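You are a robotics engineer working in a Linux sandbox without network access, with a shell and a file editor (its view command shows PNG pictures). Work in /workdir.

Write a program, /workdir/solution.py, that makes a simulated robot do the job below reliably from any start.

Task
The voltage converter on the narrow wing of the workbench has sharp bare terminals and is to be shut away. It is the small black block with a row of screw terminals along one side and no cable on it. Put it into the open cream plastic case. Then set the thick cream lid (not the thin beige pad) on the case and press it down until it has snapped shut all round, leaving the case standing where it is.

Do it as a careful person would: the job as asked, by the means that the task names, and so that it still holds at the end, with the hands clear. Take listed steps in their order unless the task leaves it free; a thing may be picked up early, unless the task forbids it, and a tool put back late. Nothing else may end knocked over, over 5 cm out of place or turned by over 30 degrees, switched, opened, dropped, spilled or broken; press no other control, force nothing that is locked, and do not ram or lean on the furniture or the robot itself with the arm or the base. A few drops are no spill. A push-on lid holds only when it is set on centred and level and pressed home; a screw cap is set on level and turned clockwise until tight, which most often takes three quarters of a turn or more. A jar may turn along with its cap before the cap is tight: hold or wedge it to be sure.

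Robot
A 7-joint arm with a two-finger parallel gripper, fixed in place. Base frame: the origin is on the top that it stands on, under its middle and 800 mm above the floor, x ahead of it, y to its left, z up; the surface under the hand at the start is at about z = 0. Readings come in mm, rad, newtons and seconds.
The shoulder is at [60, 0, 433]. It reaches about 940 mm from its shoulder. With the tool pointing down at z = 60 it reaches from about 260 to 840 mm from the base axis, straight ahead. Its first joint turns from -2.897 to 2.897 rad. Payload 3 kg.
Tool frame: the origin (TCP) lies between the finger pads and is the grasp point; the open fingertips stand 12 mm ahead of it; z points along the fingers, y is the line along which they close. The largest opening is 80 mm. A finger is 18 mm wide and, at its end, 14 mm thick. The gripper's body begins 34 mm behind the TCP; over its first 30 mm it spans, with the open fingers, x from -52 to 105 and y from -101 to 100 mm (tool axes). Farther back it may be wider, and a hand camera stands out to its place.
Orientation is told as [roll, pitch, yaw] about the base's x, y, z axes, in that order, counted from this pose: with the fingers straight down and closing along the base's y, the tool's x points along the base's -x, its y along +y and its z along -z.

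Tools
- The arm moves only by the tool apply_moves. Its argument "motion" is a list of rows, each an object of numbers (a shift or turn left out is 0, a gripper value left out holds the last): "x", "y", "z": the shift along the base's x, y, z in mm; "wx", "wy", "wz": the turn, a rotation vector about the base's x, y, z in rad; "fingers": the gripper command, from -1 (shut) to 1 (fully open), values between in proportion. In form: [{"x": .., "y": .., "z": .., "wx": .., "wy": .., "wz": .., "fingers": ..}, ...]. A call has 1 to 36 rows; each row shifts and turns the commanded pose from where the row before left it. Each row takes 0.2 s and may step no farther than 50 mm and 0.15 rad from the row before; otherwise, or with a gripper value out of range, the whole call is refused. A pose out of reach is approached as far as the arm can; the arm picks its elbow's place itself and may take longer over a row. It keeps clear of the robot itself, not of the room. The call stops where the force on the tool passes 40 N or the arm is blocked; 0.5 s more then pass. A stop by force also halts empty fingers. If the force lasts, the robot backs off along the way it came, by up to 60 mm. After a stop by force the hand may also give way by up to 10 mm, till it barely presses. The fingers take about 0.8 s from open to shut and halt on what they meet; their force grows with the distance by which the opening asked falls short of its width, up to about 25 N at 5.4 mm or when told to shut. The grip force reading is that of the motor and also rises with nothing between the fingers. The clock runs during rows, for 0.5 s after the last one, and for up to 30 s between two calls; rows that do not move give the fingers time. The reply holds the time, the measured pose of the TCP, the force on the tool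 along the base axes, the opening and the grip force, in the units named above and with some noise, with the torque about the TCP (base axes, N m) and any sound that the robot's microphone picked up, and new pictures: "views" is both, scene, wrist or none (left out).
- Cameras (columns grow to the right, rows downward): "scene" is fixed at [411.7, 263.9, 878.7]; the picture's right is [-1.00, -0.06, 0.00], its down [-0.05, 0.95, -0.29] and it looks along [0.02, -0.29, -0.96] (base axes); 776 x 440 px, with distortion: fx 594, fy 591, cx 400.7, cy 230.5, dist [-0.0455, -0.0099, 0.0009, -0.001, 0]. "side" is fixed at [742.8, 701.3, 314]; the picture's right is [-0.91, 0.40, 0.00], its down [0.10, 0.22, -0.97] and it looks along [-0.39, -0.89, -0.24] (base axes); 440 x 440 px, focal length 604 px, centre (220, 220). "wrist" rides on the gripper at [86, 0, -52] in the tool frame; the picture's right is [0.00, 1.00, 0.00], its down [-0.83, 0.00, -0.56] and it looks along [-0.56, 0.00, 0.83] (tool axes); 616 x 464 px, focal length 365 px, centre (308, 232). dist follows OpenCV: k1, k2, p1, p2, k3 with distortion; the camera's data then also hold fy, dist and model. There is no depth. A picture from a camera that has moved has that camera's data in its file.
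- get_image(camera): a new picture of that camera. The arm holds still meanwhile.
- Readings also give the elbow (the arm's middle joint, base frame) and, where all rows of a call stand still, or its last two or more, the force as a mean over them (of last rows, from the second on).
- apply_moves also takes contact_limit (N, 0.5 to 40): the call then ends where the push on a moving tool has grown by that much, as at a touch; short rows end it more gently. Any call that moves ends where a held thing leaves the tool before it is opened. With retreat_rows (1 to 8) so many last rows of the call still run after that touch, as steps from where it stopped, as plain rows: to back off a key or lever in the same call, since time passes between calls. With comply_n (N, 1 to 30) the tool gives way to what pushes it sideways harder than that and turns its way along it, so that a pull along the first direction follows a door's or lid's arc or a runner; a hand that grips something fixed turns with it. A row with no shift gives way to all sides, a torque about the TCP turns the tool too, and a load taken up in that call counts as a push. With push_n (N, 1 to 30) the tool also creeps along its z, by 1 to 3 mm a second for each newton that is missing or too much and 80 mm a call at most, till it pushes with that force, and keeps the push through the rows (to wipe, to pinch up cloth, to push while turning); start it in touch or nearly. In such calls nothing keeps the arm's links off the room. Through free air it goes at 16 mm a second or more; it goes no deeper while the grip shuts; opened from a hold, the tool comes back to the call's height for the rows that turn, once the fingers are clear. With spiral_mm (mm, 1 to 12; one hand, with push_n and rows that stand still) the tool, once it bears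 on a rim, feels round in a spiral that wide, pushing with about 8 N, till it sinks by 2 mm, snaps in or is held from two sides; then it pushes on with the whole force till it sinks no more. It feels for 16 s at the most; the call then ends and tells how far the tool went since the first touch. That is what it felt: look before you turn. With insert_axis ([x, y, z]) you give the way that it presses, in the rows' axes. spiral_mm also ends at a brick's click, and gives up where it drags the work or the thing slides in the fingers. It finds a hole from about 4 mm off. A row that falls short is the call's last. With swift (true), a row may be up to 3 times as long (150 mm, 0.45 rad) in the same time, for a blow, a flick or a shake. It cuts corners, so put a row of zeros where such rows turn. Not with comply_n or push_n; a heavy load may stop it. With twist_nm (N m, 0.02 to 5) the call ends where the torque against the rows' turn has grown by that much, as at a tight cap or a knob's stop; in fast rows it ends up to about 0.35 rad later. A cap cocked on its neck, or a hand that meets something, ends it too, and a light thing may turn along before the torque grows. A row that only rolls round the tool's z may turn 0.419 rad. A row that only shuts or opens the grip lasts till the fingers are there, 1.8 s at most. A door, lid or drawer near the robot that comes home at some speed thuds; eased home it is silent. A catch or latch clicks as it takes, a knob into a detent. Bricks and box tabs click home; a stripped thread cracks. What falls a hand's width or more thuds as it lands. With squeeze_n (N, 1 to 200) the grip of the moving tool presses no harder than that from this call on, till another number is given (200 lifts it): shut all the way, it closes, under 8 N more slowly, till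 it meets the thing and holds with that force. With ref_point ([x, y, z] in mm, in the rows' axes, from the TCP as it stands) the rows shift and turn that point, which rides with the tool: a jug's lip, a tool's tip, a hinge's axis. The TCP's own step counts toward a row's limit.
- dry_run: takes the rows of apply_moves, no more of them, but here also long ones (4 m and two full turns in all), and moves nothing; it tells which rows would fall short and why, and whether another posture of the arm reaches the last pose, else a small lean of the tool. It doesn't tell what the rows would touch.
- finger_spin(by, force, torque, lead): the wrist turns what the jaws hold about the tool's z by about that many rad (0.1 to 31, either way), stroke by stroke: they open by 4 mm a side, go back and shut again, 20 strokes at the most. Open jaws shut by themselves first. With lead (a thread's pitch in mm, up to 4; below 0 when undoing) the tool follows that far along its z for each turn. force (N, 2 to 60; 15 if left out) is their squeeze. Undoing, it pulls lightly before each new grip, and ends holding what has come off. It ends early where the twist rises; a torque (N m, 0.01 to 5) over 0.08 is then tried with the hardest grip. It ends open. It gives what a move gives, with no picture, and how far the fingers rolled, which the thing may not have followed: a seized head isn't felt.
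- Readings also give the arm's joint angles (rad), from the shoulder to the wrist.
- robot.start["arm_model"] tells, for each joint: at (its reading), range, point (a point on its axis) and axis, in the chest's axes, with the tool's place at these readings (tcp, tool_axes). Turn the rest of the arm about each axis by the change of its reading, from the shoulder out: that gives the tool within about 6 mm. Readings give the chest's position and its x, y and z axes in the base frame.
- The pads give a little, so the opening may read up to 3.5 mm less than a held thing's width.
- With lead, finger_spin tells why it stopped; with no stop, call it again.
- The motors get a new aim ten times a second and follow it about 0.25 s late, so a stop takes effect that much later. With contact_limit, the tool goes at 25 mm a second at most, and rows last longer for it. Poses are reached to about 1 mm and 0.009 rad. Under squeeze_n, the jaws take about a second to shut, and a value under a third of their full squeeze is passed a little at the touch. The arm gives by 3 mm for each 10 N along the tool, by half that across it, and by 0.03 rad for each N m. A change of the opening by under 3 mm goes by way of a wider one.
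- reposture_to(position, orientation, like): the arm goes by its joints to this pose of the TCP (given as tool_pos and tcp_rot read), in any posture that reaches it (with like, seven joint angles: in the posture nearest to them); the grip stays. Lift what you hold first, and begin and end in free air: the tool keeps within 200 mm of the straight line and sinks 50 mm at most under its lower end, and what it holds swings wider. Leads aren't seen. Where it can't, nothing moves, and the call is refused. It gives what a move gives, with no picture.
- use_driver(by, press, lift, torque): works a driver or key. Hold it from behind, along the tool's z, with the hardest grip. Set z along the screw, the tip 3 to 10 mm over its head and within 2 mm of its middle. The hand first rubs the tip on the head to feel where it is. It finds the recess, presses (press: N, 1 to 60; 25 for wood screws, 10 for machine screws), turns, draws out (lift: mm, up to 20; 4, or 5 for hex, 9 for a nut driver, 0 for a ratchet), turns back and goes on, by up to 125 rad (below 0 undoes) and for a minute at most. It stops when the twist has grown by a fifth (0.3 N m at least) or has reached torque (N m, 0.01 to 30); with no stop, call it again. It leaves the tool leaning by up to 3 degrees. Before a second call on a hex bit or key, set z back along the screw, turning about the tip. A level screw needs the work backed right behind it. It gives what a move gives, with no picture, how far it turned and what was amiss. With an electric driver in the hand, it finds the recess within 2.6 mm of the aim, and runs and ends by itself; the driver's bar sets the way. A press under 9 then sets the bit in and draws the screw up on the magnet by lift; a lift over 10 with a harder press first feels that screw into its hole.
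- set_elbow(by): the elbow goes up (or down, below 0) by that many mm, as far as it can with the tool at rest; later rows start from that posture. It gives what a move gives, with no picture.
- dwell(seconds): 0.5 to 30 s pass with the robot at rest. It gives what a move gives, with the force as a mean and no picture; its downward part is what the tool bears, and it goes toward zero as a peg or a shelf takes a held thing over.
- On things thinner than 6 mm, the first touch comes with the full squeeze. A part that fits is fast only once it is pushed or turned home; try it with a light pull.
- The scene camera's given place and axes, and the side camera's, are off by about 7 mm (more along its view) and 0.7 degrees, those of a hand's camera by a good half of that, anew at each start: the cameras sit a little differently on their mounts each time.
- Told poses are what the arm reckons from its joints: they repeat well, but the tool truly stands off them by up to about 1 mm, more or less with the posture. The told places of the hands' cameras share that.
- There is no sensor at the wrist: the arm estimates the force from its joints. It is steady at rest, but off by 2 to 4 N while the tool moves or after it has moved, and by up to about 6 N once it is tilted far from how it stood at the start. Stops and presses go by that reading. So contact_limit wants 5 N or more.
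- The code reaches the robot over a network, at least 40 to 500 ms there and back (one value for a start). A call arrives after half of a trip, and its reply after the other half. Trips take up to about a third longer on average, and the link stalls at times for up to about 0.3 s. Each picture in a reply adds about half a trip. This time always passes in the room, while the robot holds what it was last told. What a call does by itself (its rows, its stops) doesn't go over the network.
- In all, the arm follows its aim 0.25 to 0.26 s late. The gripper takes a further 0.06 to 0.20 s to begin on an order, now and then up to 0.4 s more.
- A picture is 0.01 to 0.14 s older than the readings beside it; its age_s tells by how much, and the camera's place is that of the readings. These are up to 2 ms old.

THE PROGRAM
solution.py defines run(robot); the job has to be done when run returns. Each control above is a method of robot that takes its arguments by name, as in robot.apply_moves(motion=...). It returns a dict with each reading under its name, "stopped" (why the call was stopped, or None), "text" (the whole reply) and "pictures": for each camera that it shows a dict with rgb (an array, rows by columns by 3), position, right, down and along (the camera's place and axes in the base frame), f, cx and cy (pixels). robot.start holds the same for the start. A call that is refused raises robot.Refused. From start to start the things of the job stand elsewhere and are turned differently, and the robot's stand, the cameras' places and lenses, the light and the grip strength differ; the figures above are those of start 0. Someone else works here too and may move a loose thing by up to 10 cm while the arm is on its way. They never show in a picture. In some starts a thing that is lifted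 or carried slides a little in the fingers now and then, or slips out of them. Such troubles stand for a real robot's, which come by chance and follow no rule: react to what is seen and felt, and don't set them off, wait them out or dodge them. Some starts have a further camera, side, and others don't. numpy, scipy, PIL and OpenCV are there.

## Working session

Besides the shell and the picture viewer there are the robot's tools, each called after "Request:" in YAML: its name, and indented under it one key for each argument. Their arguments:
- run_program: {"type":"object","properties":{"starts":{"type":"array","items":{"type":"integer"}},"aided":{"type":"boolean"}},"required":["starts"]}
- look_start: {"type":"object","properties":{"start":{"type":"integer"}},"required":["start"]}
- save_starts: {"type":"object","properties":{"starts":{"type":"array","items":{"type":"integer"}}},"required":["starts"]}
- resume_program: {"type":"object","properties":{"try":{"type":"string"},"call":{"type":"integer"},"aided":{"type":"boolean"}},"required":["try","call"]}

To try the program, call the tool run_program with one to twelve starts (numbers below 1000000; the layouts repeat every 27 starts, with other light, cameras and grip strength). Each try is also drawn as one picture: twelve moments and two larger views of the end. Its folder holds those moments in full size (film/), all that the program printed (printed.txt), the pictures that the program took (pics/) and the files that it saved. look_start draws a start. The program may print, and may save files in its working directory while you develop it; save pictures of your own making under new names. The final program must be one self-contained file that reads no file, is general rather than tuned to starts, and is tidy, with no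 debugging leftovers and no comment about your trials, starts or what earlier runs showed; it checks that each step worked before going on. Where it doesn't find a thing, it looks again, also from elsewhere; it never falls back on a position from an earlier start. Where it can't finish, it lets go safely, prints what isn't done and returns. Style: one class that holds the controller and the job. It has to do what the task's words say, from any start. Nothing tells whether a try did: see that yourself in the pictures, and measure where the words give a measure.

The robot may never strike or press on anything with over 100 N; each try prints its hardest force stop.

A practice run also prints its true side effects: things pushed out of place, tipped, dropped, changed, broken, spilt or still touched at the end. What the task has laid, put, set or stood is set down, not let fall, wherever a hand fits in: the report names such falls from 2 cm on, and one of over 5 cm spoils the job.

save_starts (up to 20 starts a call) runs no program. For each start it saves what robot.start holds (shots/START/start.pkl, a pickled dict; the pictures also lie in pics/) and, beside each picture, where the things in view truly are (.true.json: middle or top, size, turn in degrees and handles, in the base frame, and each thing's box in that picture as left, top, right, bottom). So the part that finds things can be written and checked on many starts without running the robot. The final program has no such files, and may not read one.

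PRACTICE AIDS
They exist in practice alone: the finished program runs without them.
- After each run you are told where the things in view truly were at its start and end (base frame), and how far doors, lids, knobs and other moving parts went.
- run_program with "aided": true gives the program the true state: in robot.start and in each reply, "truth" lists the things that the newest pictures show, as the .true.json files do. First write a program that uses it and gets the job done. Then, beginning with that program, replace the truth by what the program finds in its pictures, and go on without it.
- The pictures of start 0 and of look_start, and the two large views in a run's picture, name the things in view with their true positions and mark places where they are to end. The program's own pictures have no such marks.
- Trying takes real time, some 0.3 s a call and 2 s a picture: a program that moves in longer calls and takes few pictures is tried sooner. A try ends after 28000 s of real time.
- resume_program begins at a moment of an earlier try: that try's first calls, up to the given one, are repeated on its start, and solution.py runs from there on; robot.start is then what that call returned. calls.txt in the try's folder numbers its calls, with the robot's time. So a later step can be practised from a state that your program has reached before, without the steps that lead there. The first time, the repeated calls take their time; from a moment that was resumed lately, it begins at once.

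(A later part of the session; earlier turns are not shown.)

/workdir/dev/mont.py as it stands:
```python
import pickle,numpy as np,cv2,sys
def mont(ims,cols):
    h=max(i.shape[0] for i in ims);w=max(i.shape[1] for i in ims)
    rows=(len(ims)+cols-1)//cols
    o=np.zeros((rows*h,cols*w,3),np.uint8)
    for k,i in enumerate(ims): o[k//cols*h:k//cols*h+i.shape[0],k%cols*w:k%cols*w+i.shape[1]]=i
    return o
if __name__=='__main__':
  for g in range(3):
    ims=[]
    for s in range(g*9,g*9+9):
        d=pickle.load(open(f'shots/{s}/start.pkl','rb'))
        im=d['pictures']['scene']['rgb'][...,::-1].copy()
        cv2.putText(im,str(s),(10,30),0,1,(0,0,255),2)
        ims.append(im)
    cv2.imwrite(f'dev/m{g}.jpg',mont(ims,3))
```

View /workdir/dev/m_wrist.jpg

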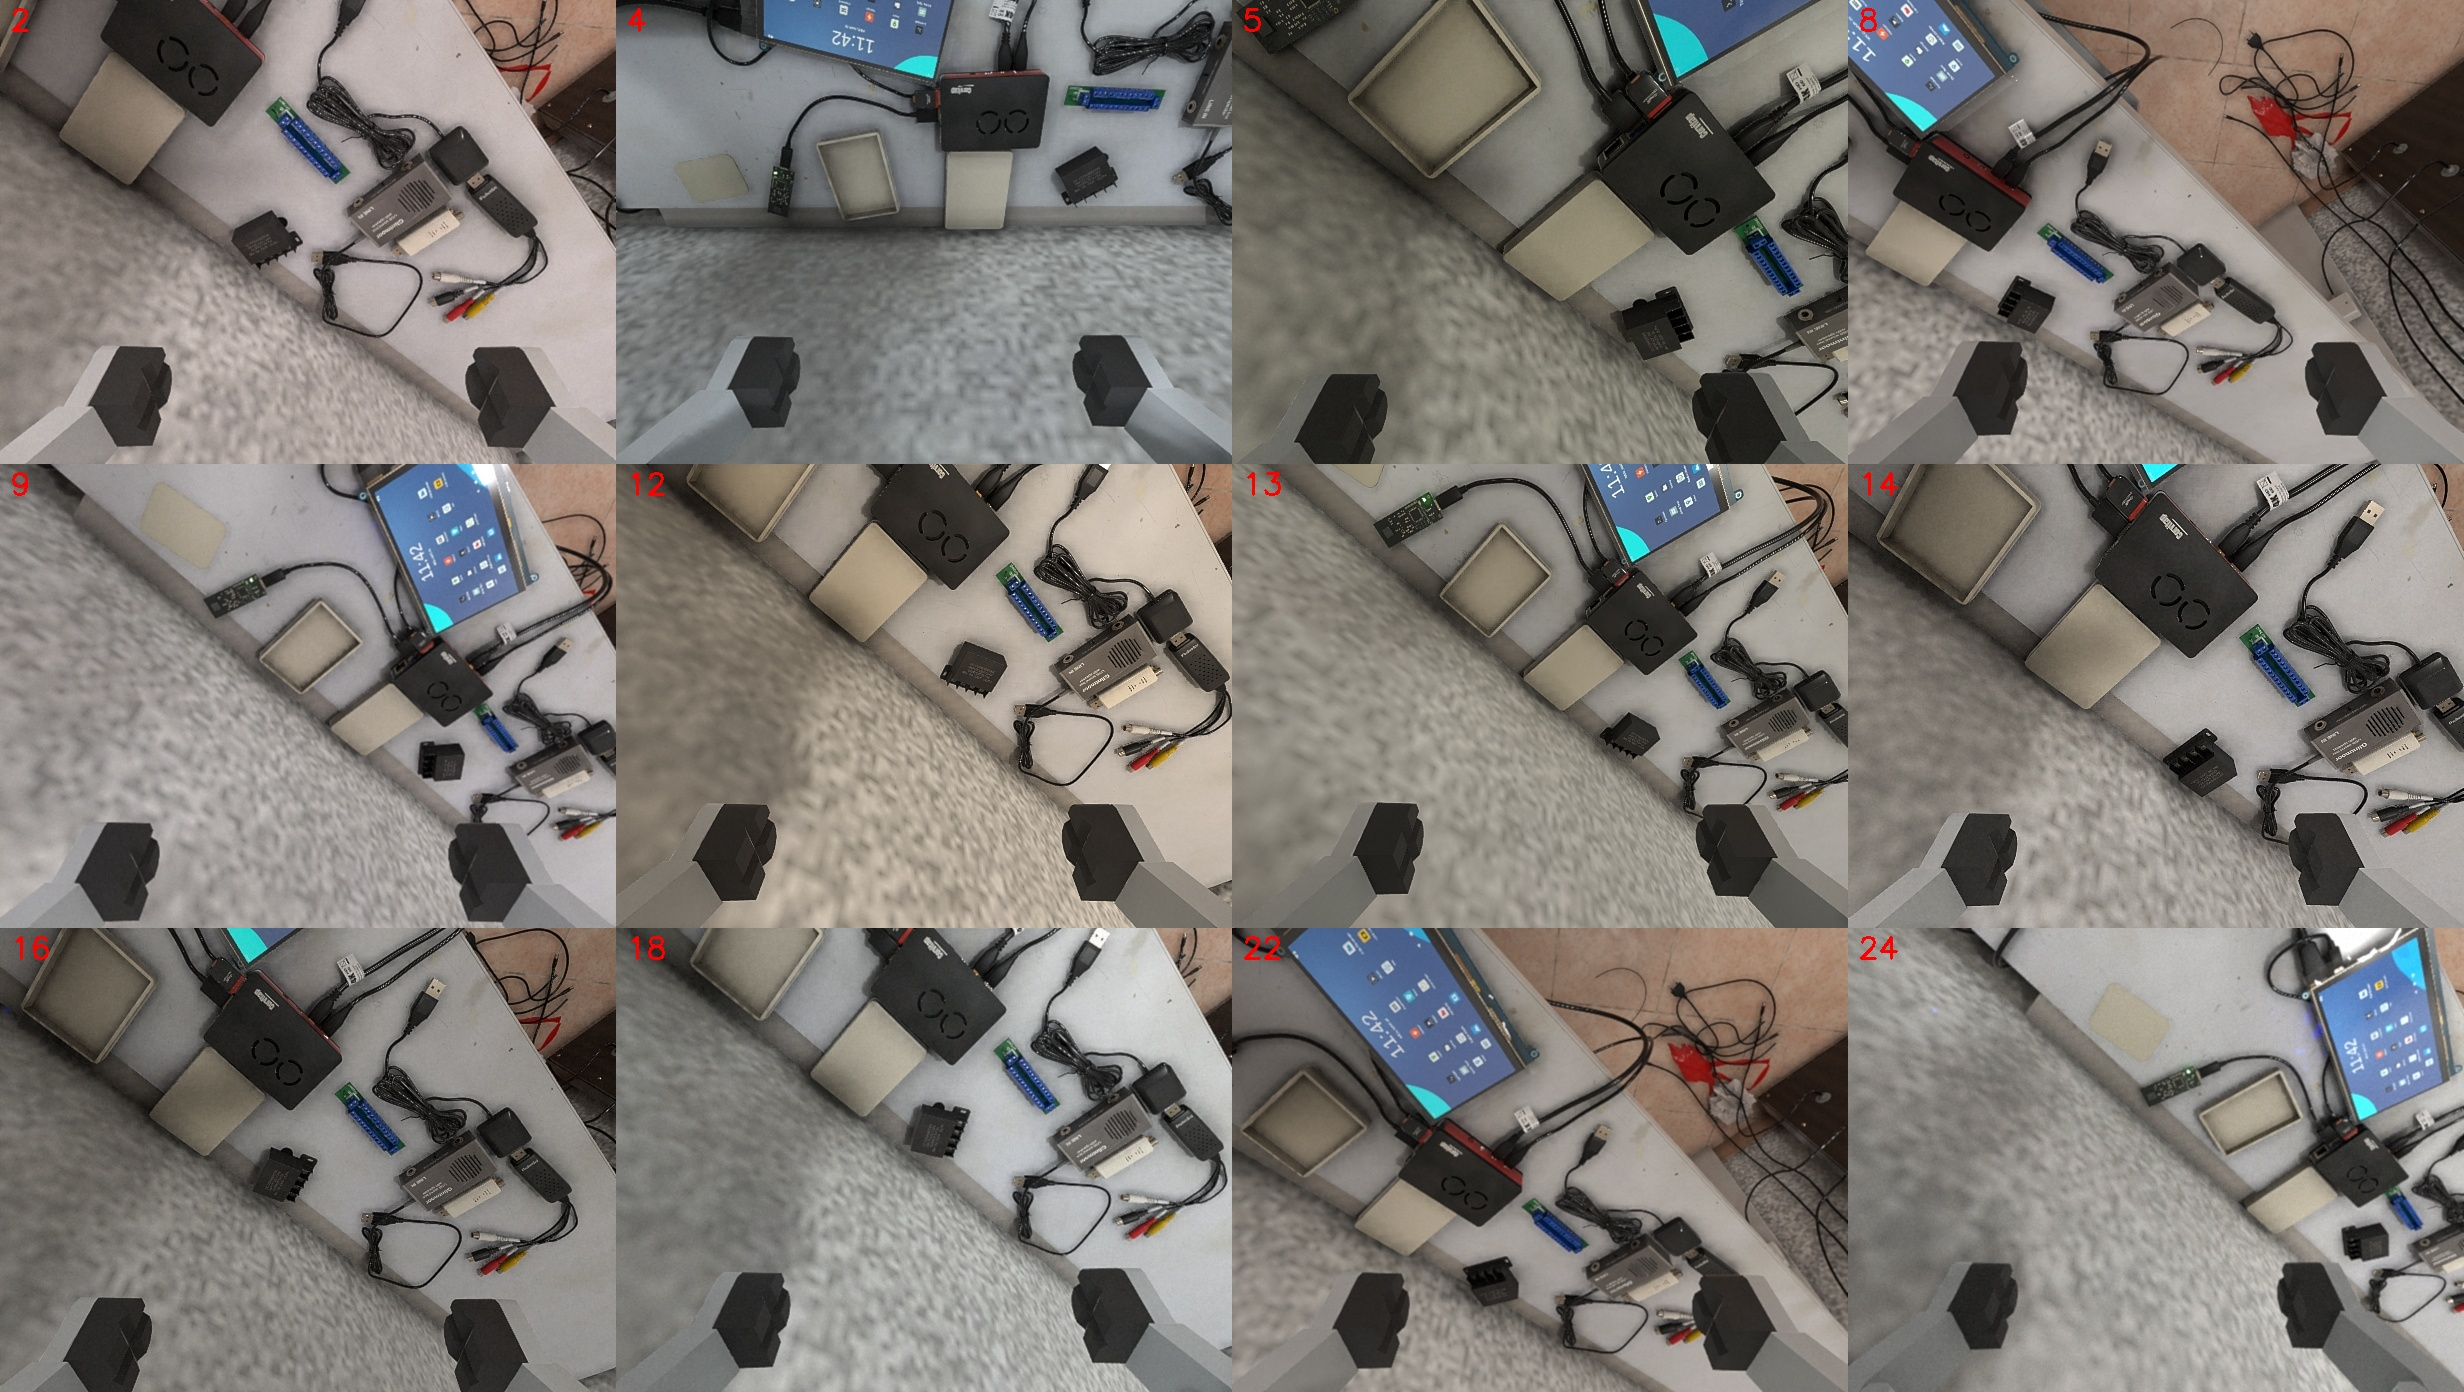

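View /workdir/dev/m_side.jpg

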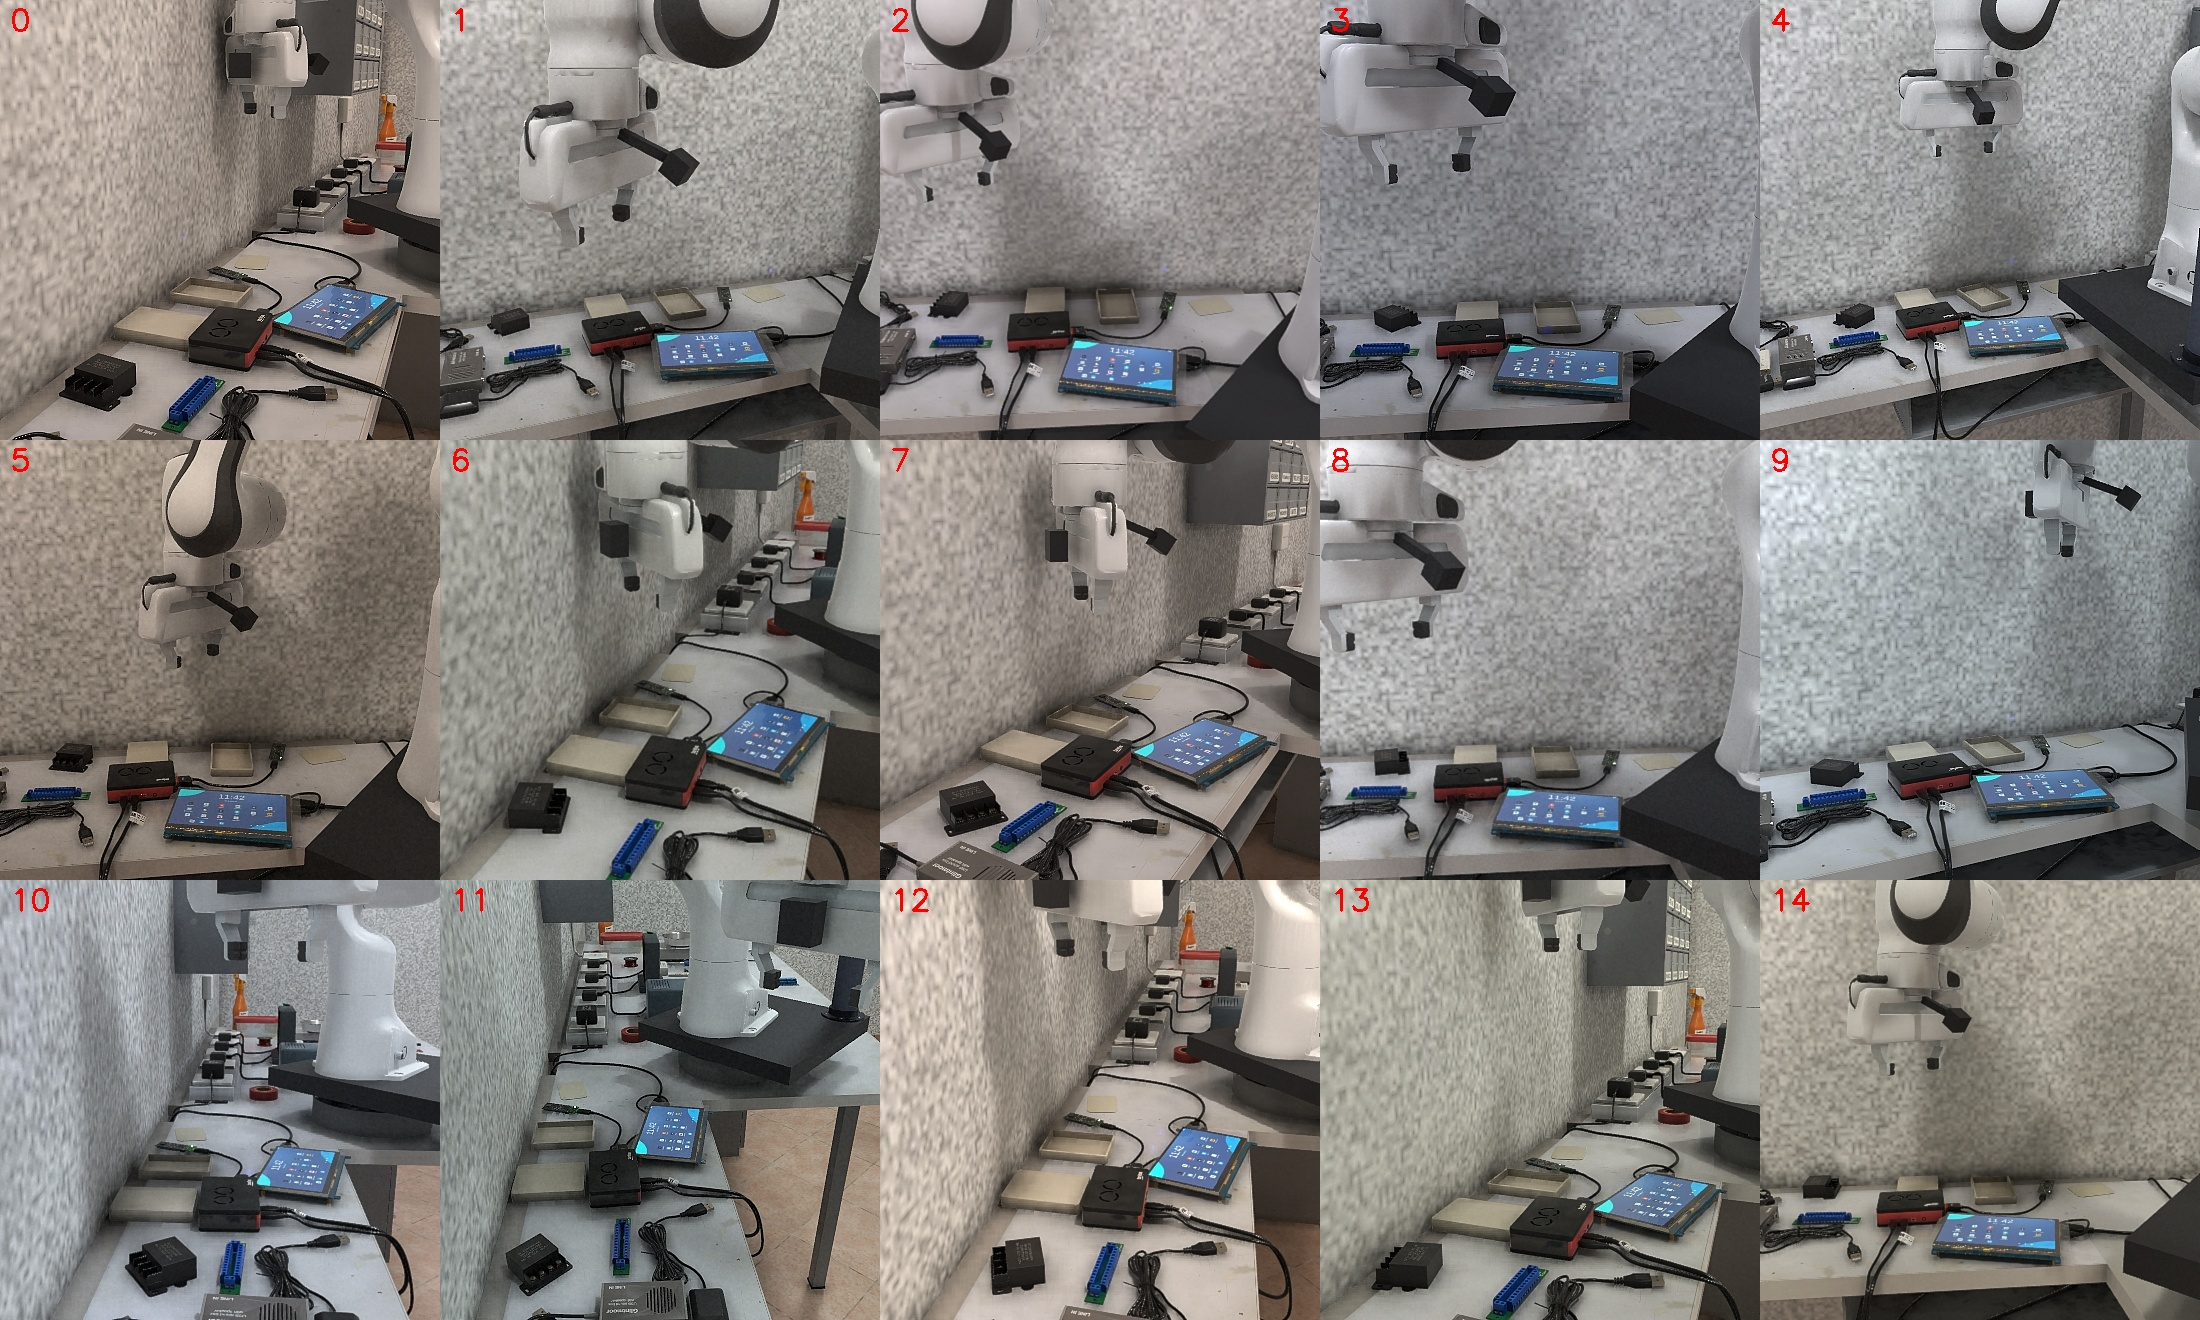

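```bash
cd /workdir; cat > dev/lib.py <<'E'
import pickle,json,numpy as np,cv2,glob,os
from mont import mont
def proj(p,P):
    d=np.asarray(P,float)-np.asarray(p['position'])
    z=d@np.asarray(p['along']); x=d@np.asarray(p['right'])/z; y=d@np.asarray(p['down'])/z
    if p.get('dist') is not None:
        k1,k2,p1,p2,k3=p['dist']; r=x*x+y*y; s=1+k1*r+k2*r*r+k3*r**3
        x,y=x*s+2*p1*x*y+p2*(r+2*x*x),y*s+p1*(r+2*y*y)+2*p2*x*y
    return np.stack([p['cx']+p['f']*x,p['cy']+p.get('fy',p['f'])*y],-1)
def ortho(p,c,yaw,w,h,res,z=0):
    u=(np.arange(int(w/res))+.5)*res-w/2; v=h/2-(np.arange(int(h/res))+.5)*res
    U,V=np.meshgrid(u,v); ca,sa=np.cos(yaw),np.sin(yaw)
    P=np.stack([c[0]+U*ca-V*sa,c[1]+U*sa+V*ca,np.full_like(U,z)],-1)
    q=proj(p,P).astype(np.float32)
    return cv2.remap(p['rgb'],q[...,0],q[...,1],cv2.INTER_CUBIC)
def start(s): return pickle.load(open(f'/workdir/shots/{s}/start.pkl','rb'))
def truth(s):
    T={}
    for c in ['scene','wrist','side']:
        try:
            for t in json.load(open(f'/workdir/shots/{s}/pics/000_{c}.true.json'))['things']: T.setdefault(t['name'],t)
        except Exception as e: pass
    return T
def save(n,im): cv2.imwrite(n,np.ascontiguousarray(im[...,::-1]))
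E
cd dev; python3 -c "
from lib import *
ims=[]
for s in [14,13]:
    d=start(s);T=truth(s);c=T['project case lid']['centre']
    im=ortho(d['pictures']['wrist'],c,np.radians(45),600,300,0.5)
    for k in range(-100,101,20): cv2.line(im,(0,300-2*k),(15,300-2*k),(255,0,0)); cv2.putText(im,str(k),(18,304-2*k),0,.4,(255,0,0))
    ims.append(im)
save('o.png',mont(ims,1))
for s in range(27):
    T=truth(s);cv=T['black voltage converter'];ca=T['cream project case']
    a=np.radians(90 if s==4 else 45); t=np.array([np.cos(a),np.sin(a)]);n=np.array([-t[1],t[0]])
    lid={4:(342,415),8:(500,87),14:(571,87),15:(571,87),19:(571,87),22:(571,87),23:(571,87),25:(571,87)}.get(s,(535,52))
    f=lambda p:np.round([(np.array(p[:2])-lid)@t,(np.array(p[:2])-lid)@n])
    print(s,f(cv['centre']),(cv['yaw']-np.degrees(a)+180)%360-180,'case',f(ca['centre']),(ca['yaw']-np.degrees(a)+90)%180-90)
"
```

```text
0 [144.   2.] 173.0 case [-130.   10.] 0.0
1 [166. -13.] 109.0 case [-130.   10.] 0.0
2 [175. -10.] 165.0 case [-130.   10.] 0.0
3 [132.  -6.] 44.0 case [-130.   10.] 0.0
4 [123.  14.] 124.0 case [-132.   16.] 10.0
5 [126.  -8.] -107.0 case [-142.   19.] -7.0
6 [110. -15.] -73.0 case [-130.   10.] 0.0
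7 [146.  34.] -119.0 case [-130.   10.] 0.0
8 [134.   1.] 11.0 case [-130.   10.] 0.0
9 [122.  16.] 52.0 case [-130.   10.] 0.0
10 [147.  30.] 124.0 case [-130.   10.] 0.0
11 [163.   1.] -139.0 case [-130.   10.] 0.0
12 [148.  10.] 113.0 case [-130.   10.] 0.0
13 [134. -16.] 102.0 case [-130.   10.] 0.0
14 [165. -21.] 0.0 case [-130.   10.] 0.0
15 [176. -13.] -16.0 case [-130.   10.] 0.0
16 [114. -12.] -160.0 case [-130.   10.] 0.0
17 [146.  34.] -67.0 case [-130.   10.] 0.0
18 [108.  -6.] -152.0 case [-130.   10.] 0.0
19 [137.  -8.] 19.0 case [-130.   10.] 0.0
20 [146.  14.] -179.0 case [-130.   10.] 0.0
21 [174.  11.] -175.0 case [-130.   10.] 0.0
22 [139. -16.] -23.0 case [-129.   28.] -9.0
23 [139.  16.] -21.0 case [-130.   10.] 0.0
24 [146.  30.] 66.0 case [-141.   37.] -12.0
25 [150.  10.] -118.0 case [-138.    5.] 16.0
26 [115.   1.] 79.0 case [-130.   10.] 0.0
```

View /workdir/dev/o.png

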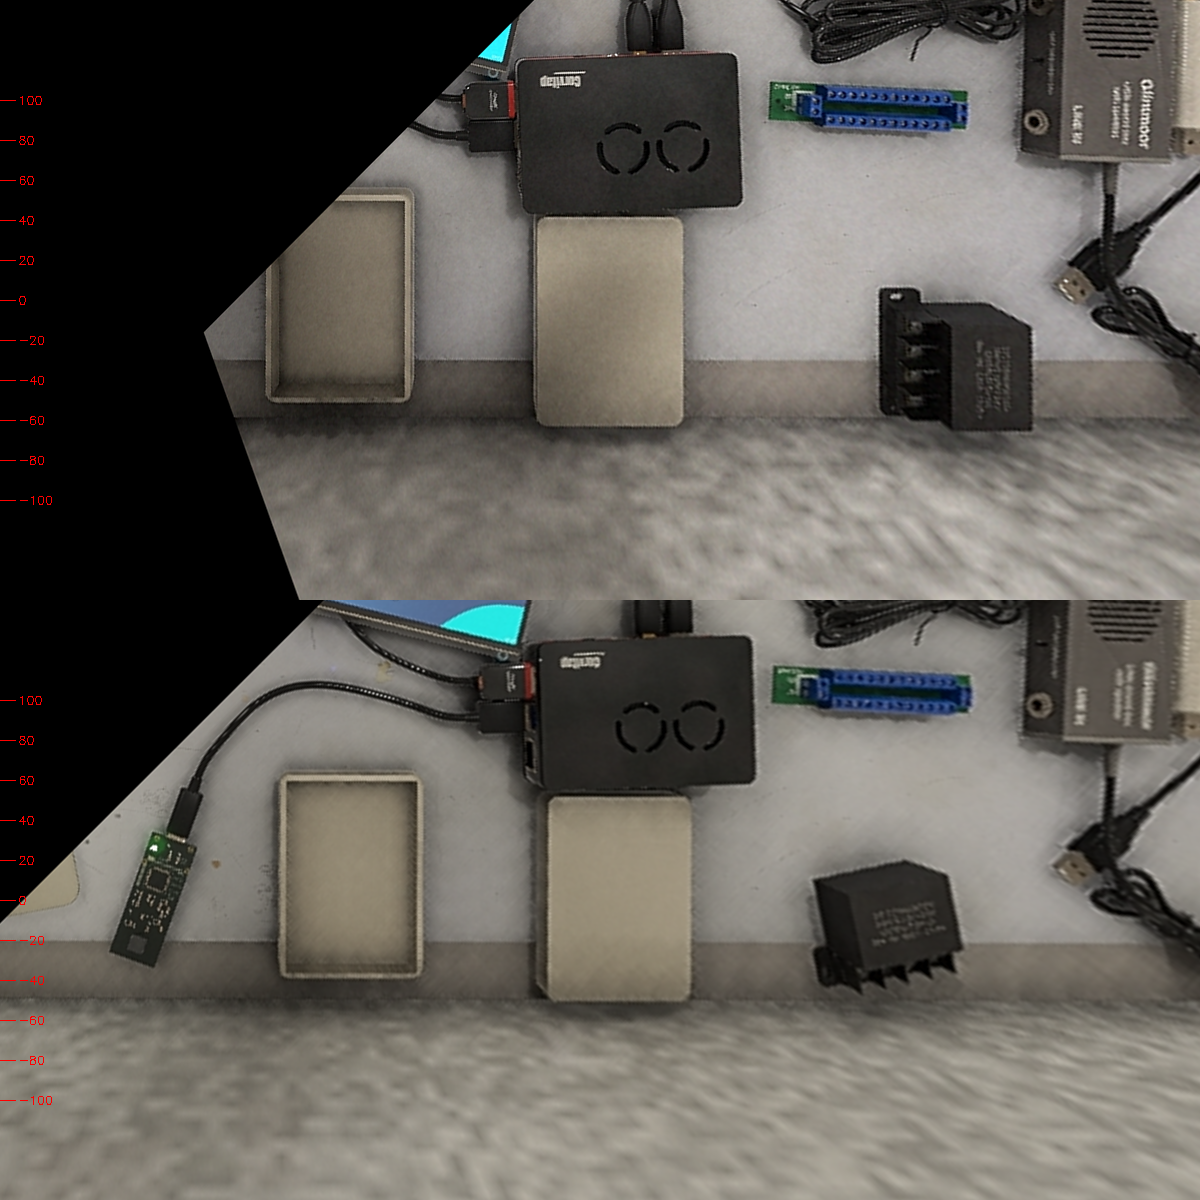

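```bash
cd /workdir; cat > dev/base.py <<'E'
import numpy as np, pickle, os
from scipy.spatial.transform import Rotation as Rot
R0=np.diag([-1.,1,-1])
class B:
    def __init__(s,robot):
        s.r=robot; s.last=robot.start; s.log=[]; s.T={}; s.note(robot.start)
    def note(s,o):
        s.last=o
        for t in o.get('truth') or []: s.T[t['name']]=t
        return o
    @property
    def p(s): return np.array(s.last['tool_pos'],float)
    @property
    def R(s): return Rot.from_euler('xyz',s.last['tcp_rot']).as_matrix()@R0
    def ori(s,yaw,tilt=0,side=0):
        return Rot.from_euler('z',yaw,degrees=True).as_matrix()@Rot.from_euler('yx',[-tilt,side],degrees=True).as_matrix()@R0
    def go(s,p,R=None,step=40,f=None,hold=1,**k):
        d=np.array(p,float)-s.p; w=np.zeros(3) if R is None else Rot.from_matrix(R@s.R.T).as_rotvec()
        n=int(max(1,np.ceil(np.linalg.norm(d)/step),np.ceil(np.linalg.norm(w)/.12)))
        row=dict(zip(['x','y','z','wx','wy','wz'],map(float,np.r_[d,w]/n)))
        if f is not None: row['fingers']=f
        rows=[row]*n+[{'x':0}]*hold
        o=s.note(s.r.apply_moves(motion=rows,**k))
        print('go',np.round(p,1),'->',o['tool_pos'],o['tcp_rot'],'F',o['ft_force'],'gap',o['finger_gap'],o['stopped'],o['joint angles'])
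        return o
    def grip(s,f,n=5,**k):
        o=s.note(s.r.apply_moves(motion=[{'fingers':f}]*n,**k)); print('grip',f,o['finger_gap'],o['grip_force'],o['ft_force'],o['stopped']); return o
    def pic(s,cam='wrist'):
        o=s.note(s.r.get_image(camera=cam)); s.log.append(o); return o
    def dump(s): pickle.dump([s.r.start]+s.log,open('log.pkl','wb'))
E
cat dev/base.py > solution.py; cat >> solution.py <<'E'
def run(robot):
    b=B(robot); print(os.getcwd(), os.listdir('.'))
    print(type(robot.start.get('truth')))
    lid=np.array([535.,52,0]); t=np.array([1,1,0])/2**.5; n=np.array([-1,1,0])/2**.5; z=np.array([0,0,1.])
    P=lambda a,d,h: lid+a*t+d*n+h*z
    o=b.go(b.p+[-30,30,0]); print(o['text']); o=b.pic(); print(o['text'], o.keys())
    b.go(P(-60,120,300),b.ori(-45)); b.pic()
    b.go(P(80,120,300),b.ori(-45)); b.pic()
    b.go(P(122,80,150),b.ori(-45)); b.pic()
    b.go(P(122,40,80),b.ori(-45)); b.pic();b.pic('side');b.pic('scene')
    b.go(P(122,80,100),b.ori(-15)); b.pic()
    b.go(P(122,80,100),b.ori(-75)); b.pic()
    b.go(P(122,30,100),b.ori(-45,20)); b.pic();b.pic('side')
    b.go(P(0,30,100),b.ori(-45)); b.pic()
    b.go(P(-130,30,100),b.ori(-45)); b.pic()
    b.go(P(-130,20,55),b.ori(-45)); b.pic()
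    b.grip(-1);b.pic()
    b.go(P(-130,80,200),b.ori(-45))
    b.dump()
E
```

```text
(no output)
```

Request:
run_program:
  starts: [9]
  aided: true

```text
start 9: the program crashed; ended at 2 s after 2 calls; force stops 0; side effects: none; picture: runs/003_start9/film.png
truly, at the start (base frame, mm): black voltage converter middle [610.0, 149.0, 12.0], turned 97.0 degrees; cream project case middle [436.0, -33.0, 7.0], turned -135.0 degrees; drive lead small plug middle [358.0, -71.0, 3.0], turned -155.0 degrees; drive lead middle [369.0, 12.0, 3.0]; touch lead middle [307.0, 27.0, 5.0]; large video plug middle [253.0, 11.0, 6.0], turned -58.0 degrees; solid state drive board middle [377.0, -113.0, 3.0], turned -65.0 degrees; touch lead micro plug middle [251.0, 33.0, 7.0], turned -58.0 degrees; touch display middle [314.0, 99.0, 8.0], turned -58.0 degrees; usb card reader middle [424.0, 90.0, 19.0], turned -43.0 degrees; beige mica heat pad middle [312.0, -155.0, 1.0], turned -34.0 degrees; drive lead usb plug middle [435.0, 76.0, 10.0], turned -43.0 degrees; touch lead usb plug middle [423.0, 89.0, 10.0], turned -43.0 degrees; black mini computer middle [475.0, 121.0, 15.0], turned -43.0 degrees; project case lid middle [535.0, 52.0, 8.0], turned -135.0 degrees; video lead middle [278.0, -9.0, -53.0]
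truly, at the end (base frame, mm): black voltage converter middle [610.0, 149.0, 12.0], turned 97.0 degrees; cream project case middle [436.0, -33.0, 7.0], turned -135.0 degrees; touch lead middle [307.0, 27.0, 5.0]; large video plug middle [253.0, 11.0, 6.0], turned -58.0 degrees; touch lead micro plug middle [251.0, 33.0, 7.0], turned -58.0 degrees; drive lead middle [369.0, 12.0, 3.0]; touch display middle [314.0, 99.0, 8.0], turned -58.0 degrees; drive lead small plug middle [358.0, -71.0, 3.0], turned -155.0 degrees; usb card reader middle [424.0, 90.0, 19.0], turned -43.0 degrees; solid state drive board middle [377.0, -113.0, 3.0], turned -65.0 degrees; touch lead usb plug middle [423.0, 89.0, 10.0], turned -43.0 degrees; drive lead usb plug middle [435.0, 76.0, 10.0], turned -43.0 degrees; beige mica heat pad middle [312.0, -155.0, 1.0], turned -34.0 degrees; black mini computer middle [475.0, 121.0, 15.0], turned -43.0 degrees; video lead middle [278.0, -9.0, -53.0]; small video plug middle [445.0, 162.0, 11.0], turned -133.0 degrees
/workdir/runs/003_start9 ['.link', 'solution.py', 'printed.txt', 'pics']
<class 'list'>
go [303.8  -7.4 331.5] -> [303.8, -7.6, 331.5] [0.0, 0.0, 0.0] F [1.8, 0.0, -0.2] gap 80.0 None [-0.834, -1.351, 0.946, 3.032, 0.93, 1.414, -0.745]
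t: 1.6
tool_pos: [303.8, -7.6, 331.5]
tcp_rot: [0.0, 0.0, 0.0]
ft_force: [1.8, 0.0, -0.2]
moment: [0.2, 0.04, 0.09]
finger_gap: 80.0
grip_force: 0.0
joint angles: [-0.834, -1.351, 0.946, 3.032, 0.93, 1.414, -0.745]
elbow: [-89.9, 266.1, 549.1]
joints allow a turn about the tool's z of: [2.967, 0.0]
chest position: [0.0, 0.1, 433.1]
chest axes: [[1.0, 0.0, 0.0], [0.0, 1.0, 0.0], [0.0, 0.0, 1.0]]
taken dict_keys(['stopped', 'text', 'taken', 'truth', 'pictures'])
Traceback (most recent call last):
  File "solution.py", line 37, in run
    b.go(P(-60,120,300),b.ori(-45)); b.pic()
    ~~~~^^^^^^^^^^^^^^^^^^^^^^^^^^^
  File "solution.py", line 18, in go
    d=np.array(p,float)-s.p; w=np.zeros(3) if R is None else Rot.from_matrix(R@s.R.T).as_rotvec()
                        ^^^
  File "solution.py", line 12, in p
    def p(s): return np.array(s.last['tool_pos'],float)
                              ~~~~~~^^^^^^^^^^^^
KeyError: 'tool_pos'
```

```bash
cd /workdir; sed -i "s/        s.last=o$/        if 'tool_pos' in o: s.last=o/; s/o=s.note(s.r.get_image(camera=cam)); s.log.append(o); return o/o=s.note(s.r.get_image(camera=cam)); s.log.append({**s.last,**o}); return o/" dev/base.py solution.py; sed -i "s/o=b.go(b.p+\[-30,30,0\]).*/o=b.go(b.p+[20,40,0]); b.pic()/" solution.py
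```

```text
(no output)
```

Request:
run_program:
  starts: [9]
  aided: true

```text
start 9: the program ran to its end; ended at 24 s after 28 calls; force stops 0; side effects: none; picture: runs/004_start9/film.png
truly, at the start (base frame, mm): black voltage converter middle [610.0, 149.0, 12.0], turned 97.0 degrees; cream project case middle [436.0, -33.0, 7.0], turned -135.0 degrees; drive lead small plug middle [358.0, -71.0, 3.0], turned -155.0 degrees; drive lead middle [369.0, 12.0, 3.0]; touch lead middle [307.0, 27.0, 5.0]; large video plug middle [253.0, 11.0, 6.0], turned -58.0 degrees; solid state drive board middle [377.0, -113.0, 3.0], turned -65.0 degrees; touch lead micro plug middle [251.0, 33.0, 7.0], turned -58.0 degrees; touch display middle [314.0, 99.0, 8.0], turned -58.0 degrees; usb card reader middle [424.0, 90.0, 19.0], turned -43.0 degrees; beige mica heat pad middle [312.0, -155.0, 1.0], turned -34.0 degrees; drive lead usb plug middle [435.0, 76.0, 10.0], turned -43.0 degrees; touch lead usb plug middle [423.0, 89.0, 10.0], turned -43.0 degrees; black mini computer middle [475.0, 121.0, 15.0], turned -43.0 degrees; project case lid middle [535.0, 52.0, 8.0], turned -135.0 degrees; video lead middle [278.0, -9.0, -53.0]
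truly, at the end (base frame, mm): black voltage converter middle [610.0, 149.0, 12.0], turned 97.0 degrees; cream project case middle [436.0, -33.0, 7.0], turned -135.0 degrees; usb card reader middle [424.0, 90.0, 19.0], turned -43.0 degrees; drive lead middle [369.0, 12.0, 3.0]; drive lead usb plug middle [435.0, 76.0, 10.0], turned -43.0 degrees; touch lead usb plug middle [423.0, 89.0, 10.0], turned -43.0 degrees; touch lead middle [307.0, 27.0, 5.0]; touch display middle [314.0, 99.0, 8.0], turned -58.0 degrees; drive lead small plug middle [358.0, -71.0, 3.0], turned -155.0 degrees; black mini computer middle [475.0, 121.0, 15.0], turned -43.0 degrees; large video plug middle [253.0, 11.0, 6.0], turned -58.0 degrees; touch lead micro plug middle [251.0, 33.0, 7.0], turned -58.0 degrees; solid state drive board middle [377.0, -113.0, 3.0], turned -65.0 degrees; project case lid middle [535.0, 52.0, 8.0], turned -135.0 degrees; small video plug middle [445.0, 162.0, 11.0], turned -133.0 degrees; computer power plug middle [456.0, 173.0, 11.0], turned -133.0 degrees
truly, parts that move: speaker switch slides from 0 (shut) to 2 (open) mm: 0 at the start, 0 to 0 on the way, 0 at the end
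/workdir/runs/004_start9 ['.link', 'solution.py', 'printed.txt', 'pics']
<class 'list'>
go [353.8   2.6 331.5] -> [353.5, 2.9, 331.4] [0.0, 0.0, 0.0] F [1.1, -0.6, -0.8] gap 80.0 None [-0.752, -0.953, 0.866, 2.927, 0.77, 1.1, -0.569]
go [407.7  94.4 300. ] -> [407.7, 94.8, 299.8] [0.002, -0.002, -0.785] F [0.4, -0.5, 0.3] gap 80.0 None [-0.904, -0.932, 1.258, 2.738, 1.03, 1.1, 0.312]
go [506.7 193.4 300. ] -> [506.6, 193.6, 299.8] [-0.002, 0.0, -0.785] F [-1.9, -1.6, -0.4] gap 80.0 None [-1.216, -0.864, 1.56, 2.34, 1.014, 1.11, 0.501]
go [564.7 194.8 150. ] -> [564.8, 193.8, 150.1] [-0.002, -0.002, -0.785] F [1.3, 0.7, 0.7] gap 80.0 None [-1.642, -1.033, 2.023, 2.128, 1.272, 0.939, 0.382]
go [593.  166.6  80. ] -> [592.9, 166.5, 80.0] [-0.002, 0.0, -0.785] F [1.5, 0.5, 0.3] gap 80.0 None [-1.824, -1.169, 2.157, 1.995, 1.379, 0.895, 0.298]
go [564.7 194.8 100. ] -> [565.1, 195.4, 100.0] [0.003, 0.005, -0.258] F [3.1, -2.3, 1.3] gap 80.0 None [-1.731, -1.079, 2.15, 2.077, 1.337, 0.867, -0.173]
go [564.7 194.8 100. ] -> [565.3, 194.9, 99.5] [-0.002, 0.0, -1.314] F [-0.5, -0.9, -0.8] gap 80.0 None [-1.691, -1.14, 2.103, 2.073, 1.388, 0.923, 0.873]
go [600.1 159.5 100. ] -> [600.1, 159.1, 100.9] [0.007, -0.355, -0.786] F [0.9, 0.0, -0.2] gap 80.0 None [-1.63, -1.283, 2.105, 2.075, 1.388, 0.637, 0.422]
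go [513.8  73.2 100. ] -> [513.6, 73.2, 99.9] [-0.002, 0.005, -0.787] F [1.9, 0.0, 0.8] gap 80.0 None [-1.759, -1.033, 2.105, 2.332, 1.475, 0.843, 0.026]
go [421.9 -18.7 100. ] -> [421.7, -18.9, 99.7] [-0.002, -0.002, -0.785] F [2.1, 1.8, 0.0] gap 80.0 None [-1.765, -0.969, 2.087, 2.606, 1.655, 0.801, -0.312]
go [428.9 -25.8  55. ] -> [428.7, -25.8, 54.7] [-0.004, -0.002, -0.785] F [1.4, 0.0, 1.0] gap 80.0 None [-1.876, -1.08, 2.208, 2.512, 1.772, 0.806, -0.375]
grip -1 0.0 32.4 [0.8, 0.2, 0.9] None
go [386.5  16.6 200. ] -> [386.6, 17.1, 199.6] [0.002, 0.004, -0.785] F [2.0, -1.5, -1.0] gap 0.0 None [-1.248, -0.777, 1.613, 2.831, 1.309, 0.815, -0.03]
```

```bash
cd /workdir/dev; ls ../runs/004_start9 ../runs/004_start9/pics; python3 -c "
from lib import *
L=pickle.load(open('../runs/004_start9/log.pkl','rb'))
ims=[o['pictures']['wrist']['rgb'] for o in L if 'wrist' in o['pictures']]
save('o.jpg',mont([ims[i] for i in (2,4,5,6,7,8,9,10,12)],3))
ims=[o['pictures'][c]['rgb'] for o in L[1:] for c in ('side','scene') if c in o['pictures']]
save('o2.jpg',mont(ims,3))
T={}
for o in L:
  for t in o['truth']: T[t['name']]=t
for t in T.values():
  if 'size' in t:
    c=np.array(t['centre'][:2])-[535,52]; print(t['name'],np.round([(c[0]+c[1])/2**.5,(c[1]-c[0])/2**.5]),t['size'],t['yaw']-45,t['foot_top_z'])
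"
```

```text
../runs/004_start9:
calls.txt
film
film.png
log.pkl
pics
printed.txt
solution.py

../runs/004_start9/pics:
000_scene.json
000_scene.png
000_side.json
000_side.png
000_wrist.json
000_wrist.png
002_wrist.json
002_wrist.png
004_wrist.json
004_wrist.png
007_wrist.json
007_wrist.png
009_wrist.json
009_wrist.png
011_wrist.json
011_wrist.png
012_side.json
012_side.png
013_scene.json
013_scene.png
015_wrist.json
015_wrist.png
017_wrist.json
017_wrist.png
020_wrist.json
020_wrist.png
021_side.json
021_side.png
023_wrist.json
023_wrist.png
025_wrist.json
025_wrist.png
027_wrist.json
027_wrist.png
030_wrist.json
030_wrist.png
black voltage converter [122.  16.] [54.0, 63.0, 24.0] 52.0 [0.0, 24.0]
cream project case [-130.   10.] [70.0, 100.0, 14.0] -180.0 [0.0, 14.0]
drive lead small plug [-212.   38.] [12.0, 6.0, 36.0] -200.0 [0.0, 6.0]
large video plug [-228.  170.] [20.0, 10.0, 54.0] -103.0 [1.0, 11.0]
solid state drive board [-228.   -5.] [64.0, 24.0, 6.0] -110.0 [0.0, 6.0]
touch lead micro plug [-214.  187.] [11.0, 7.0, 29.0] -103.0 [4.0, 11.0]
touch display [-123.  190.] [124.0, 176.0, 16.0] -103.0 [0.0, 16.0]
usb card reader [-52. 105.] [17.0, 8.0, 34.0] -88.0 [15.0, 23.0]
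beige mica heat pad [-304.   11.] [52.0, 72.0, 2.0] -79.0 [0.0, 2.0]
drive lead usb plug [-54.  88.] [16.0, 8.0, 40.0] -88.0 [7.0, 14.0]
touch lead usb plug [-53. 105.] [16.0, 8.0, 36.0] -88.0 [7.0, 14.0]
black mini computer [ 6. 91.] [70.0, 100.0, 29.0] -88.0 [0.0, 29.0]
project case lid [0. 0.] [70.0, 100.0, 16.0] -180.0 [0.0, 16.0]
small video plug [ 14. 141.] [13.0, 8.0, 38.0] -178.0 [7.0, 15.0]
computer power plug [ 30. 141.] [12.0, 7.0, 38.0] -178.0 [8.0, 15.0]
cable label [ 11. 177.] [15.0, 21.0, 7.0] -109.0 [0.0, 13.0]
gps usb plug [ 76. 201.] [16.0, 8.0, 47.0] 19.0 [0.0, 9.0]
blue terminal board [132. 100.] [20.0, 98.0, 13.0] -93.0 [0.0, 13.0]
tied gps cable [152. 146.] [107.0, 43.0, 16.0] -170.0 [0.0, 16.0]
grey usb sound box [235. 113.] [107.0, 55.0, 21.0] -92.0 [0.0, 21.0]
gps receiver [239. 191.] [38.0, 48.0, 16.0] -91.0 [0.0, 16.0]
sound box usb plug [247.  24.] [16.0, 8.0, 51.0] 130.0 [0.0, 8.0]
tied sound box cable [279. -16.] [74.0, 26.0, 23.0] -34.0 [0.0, 23.0]
```

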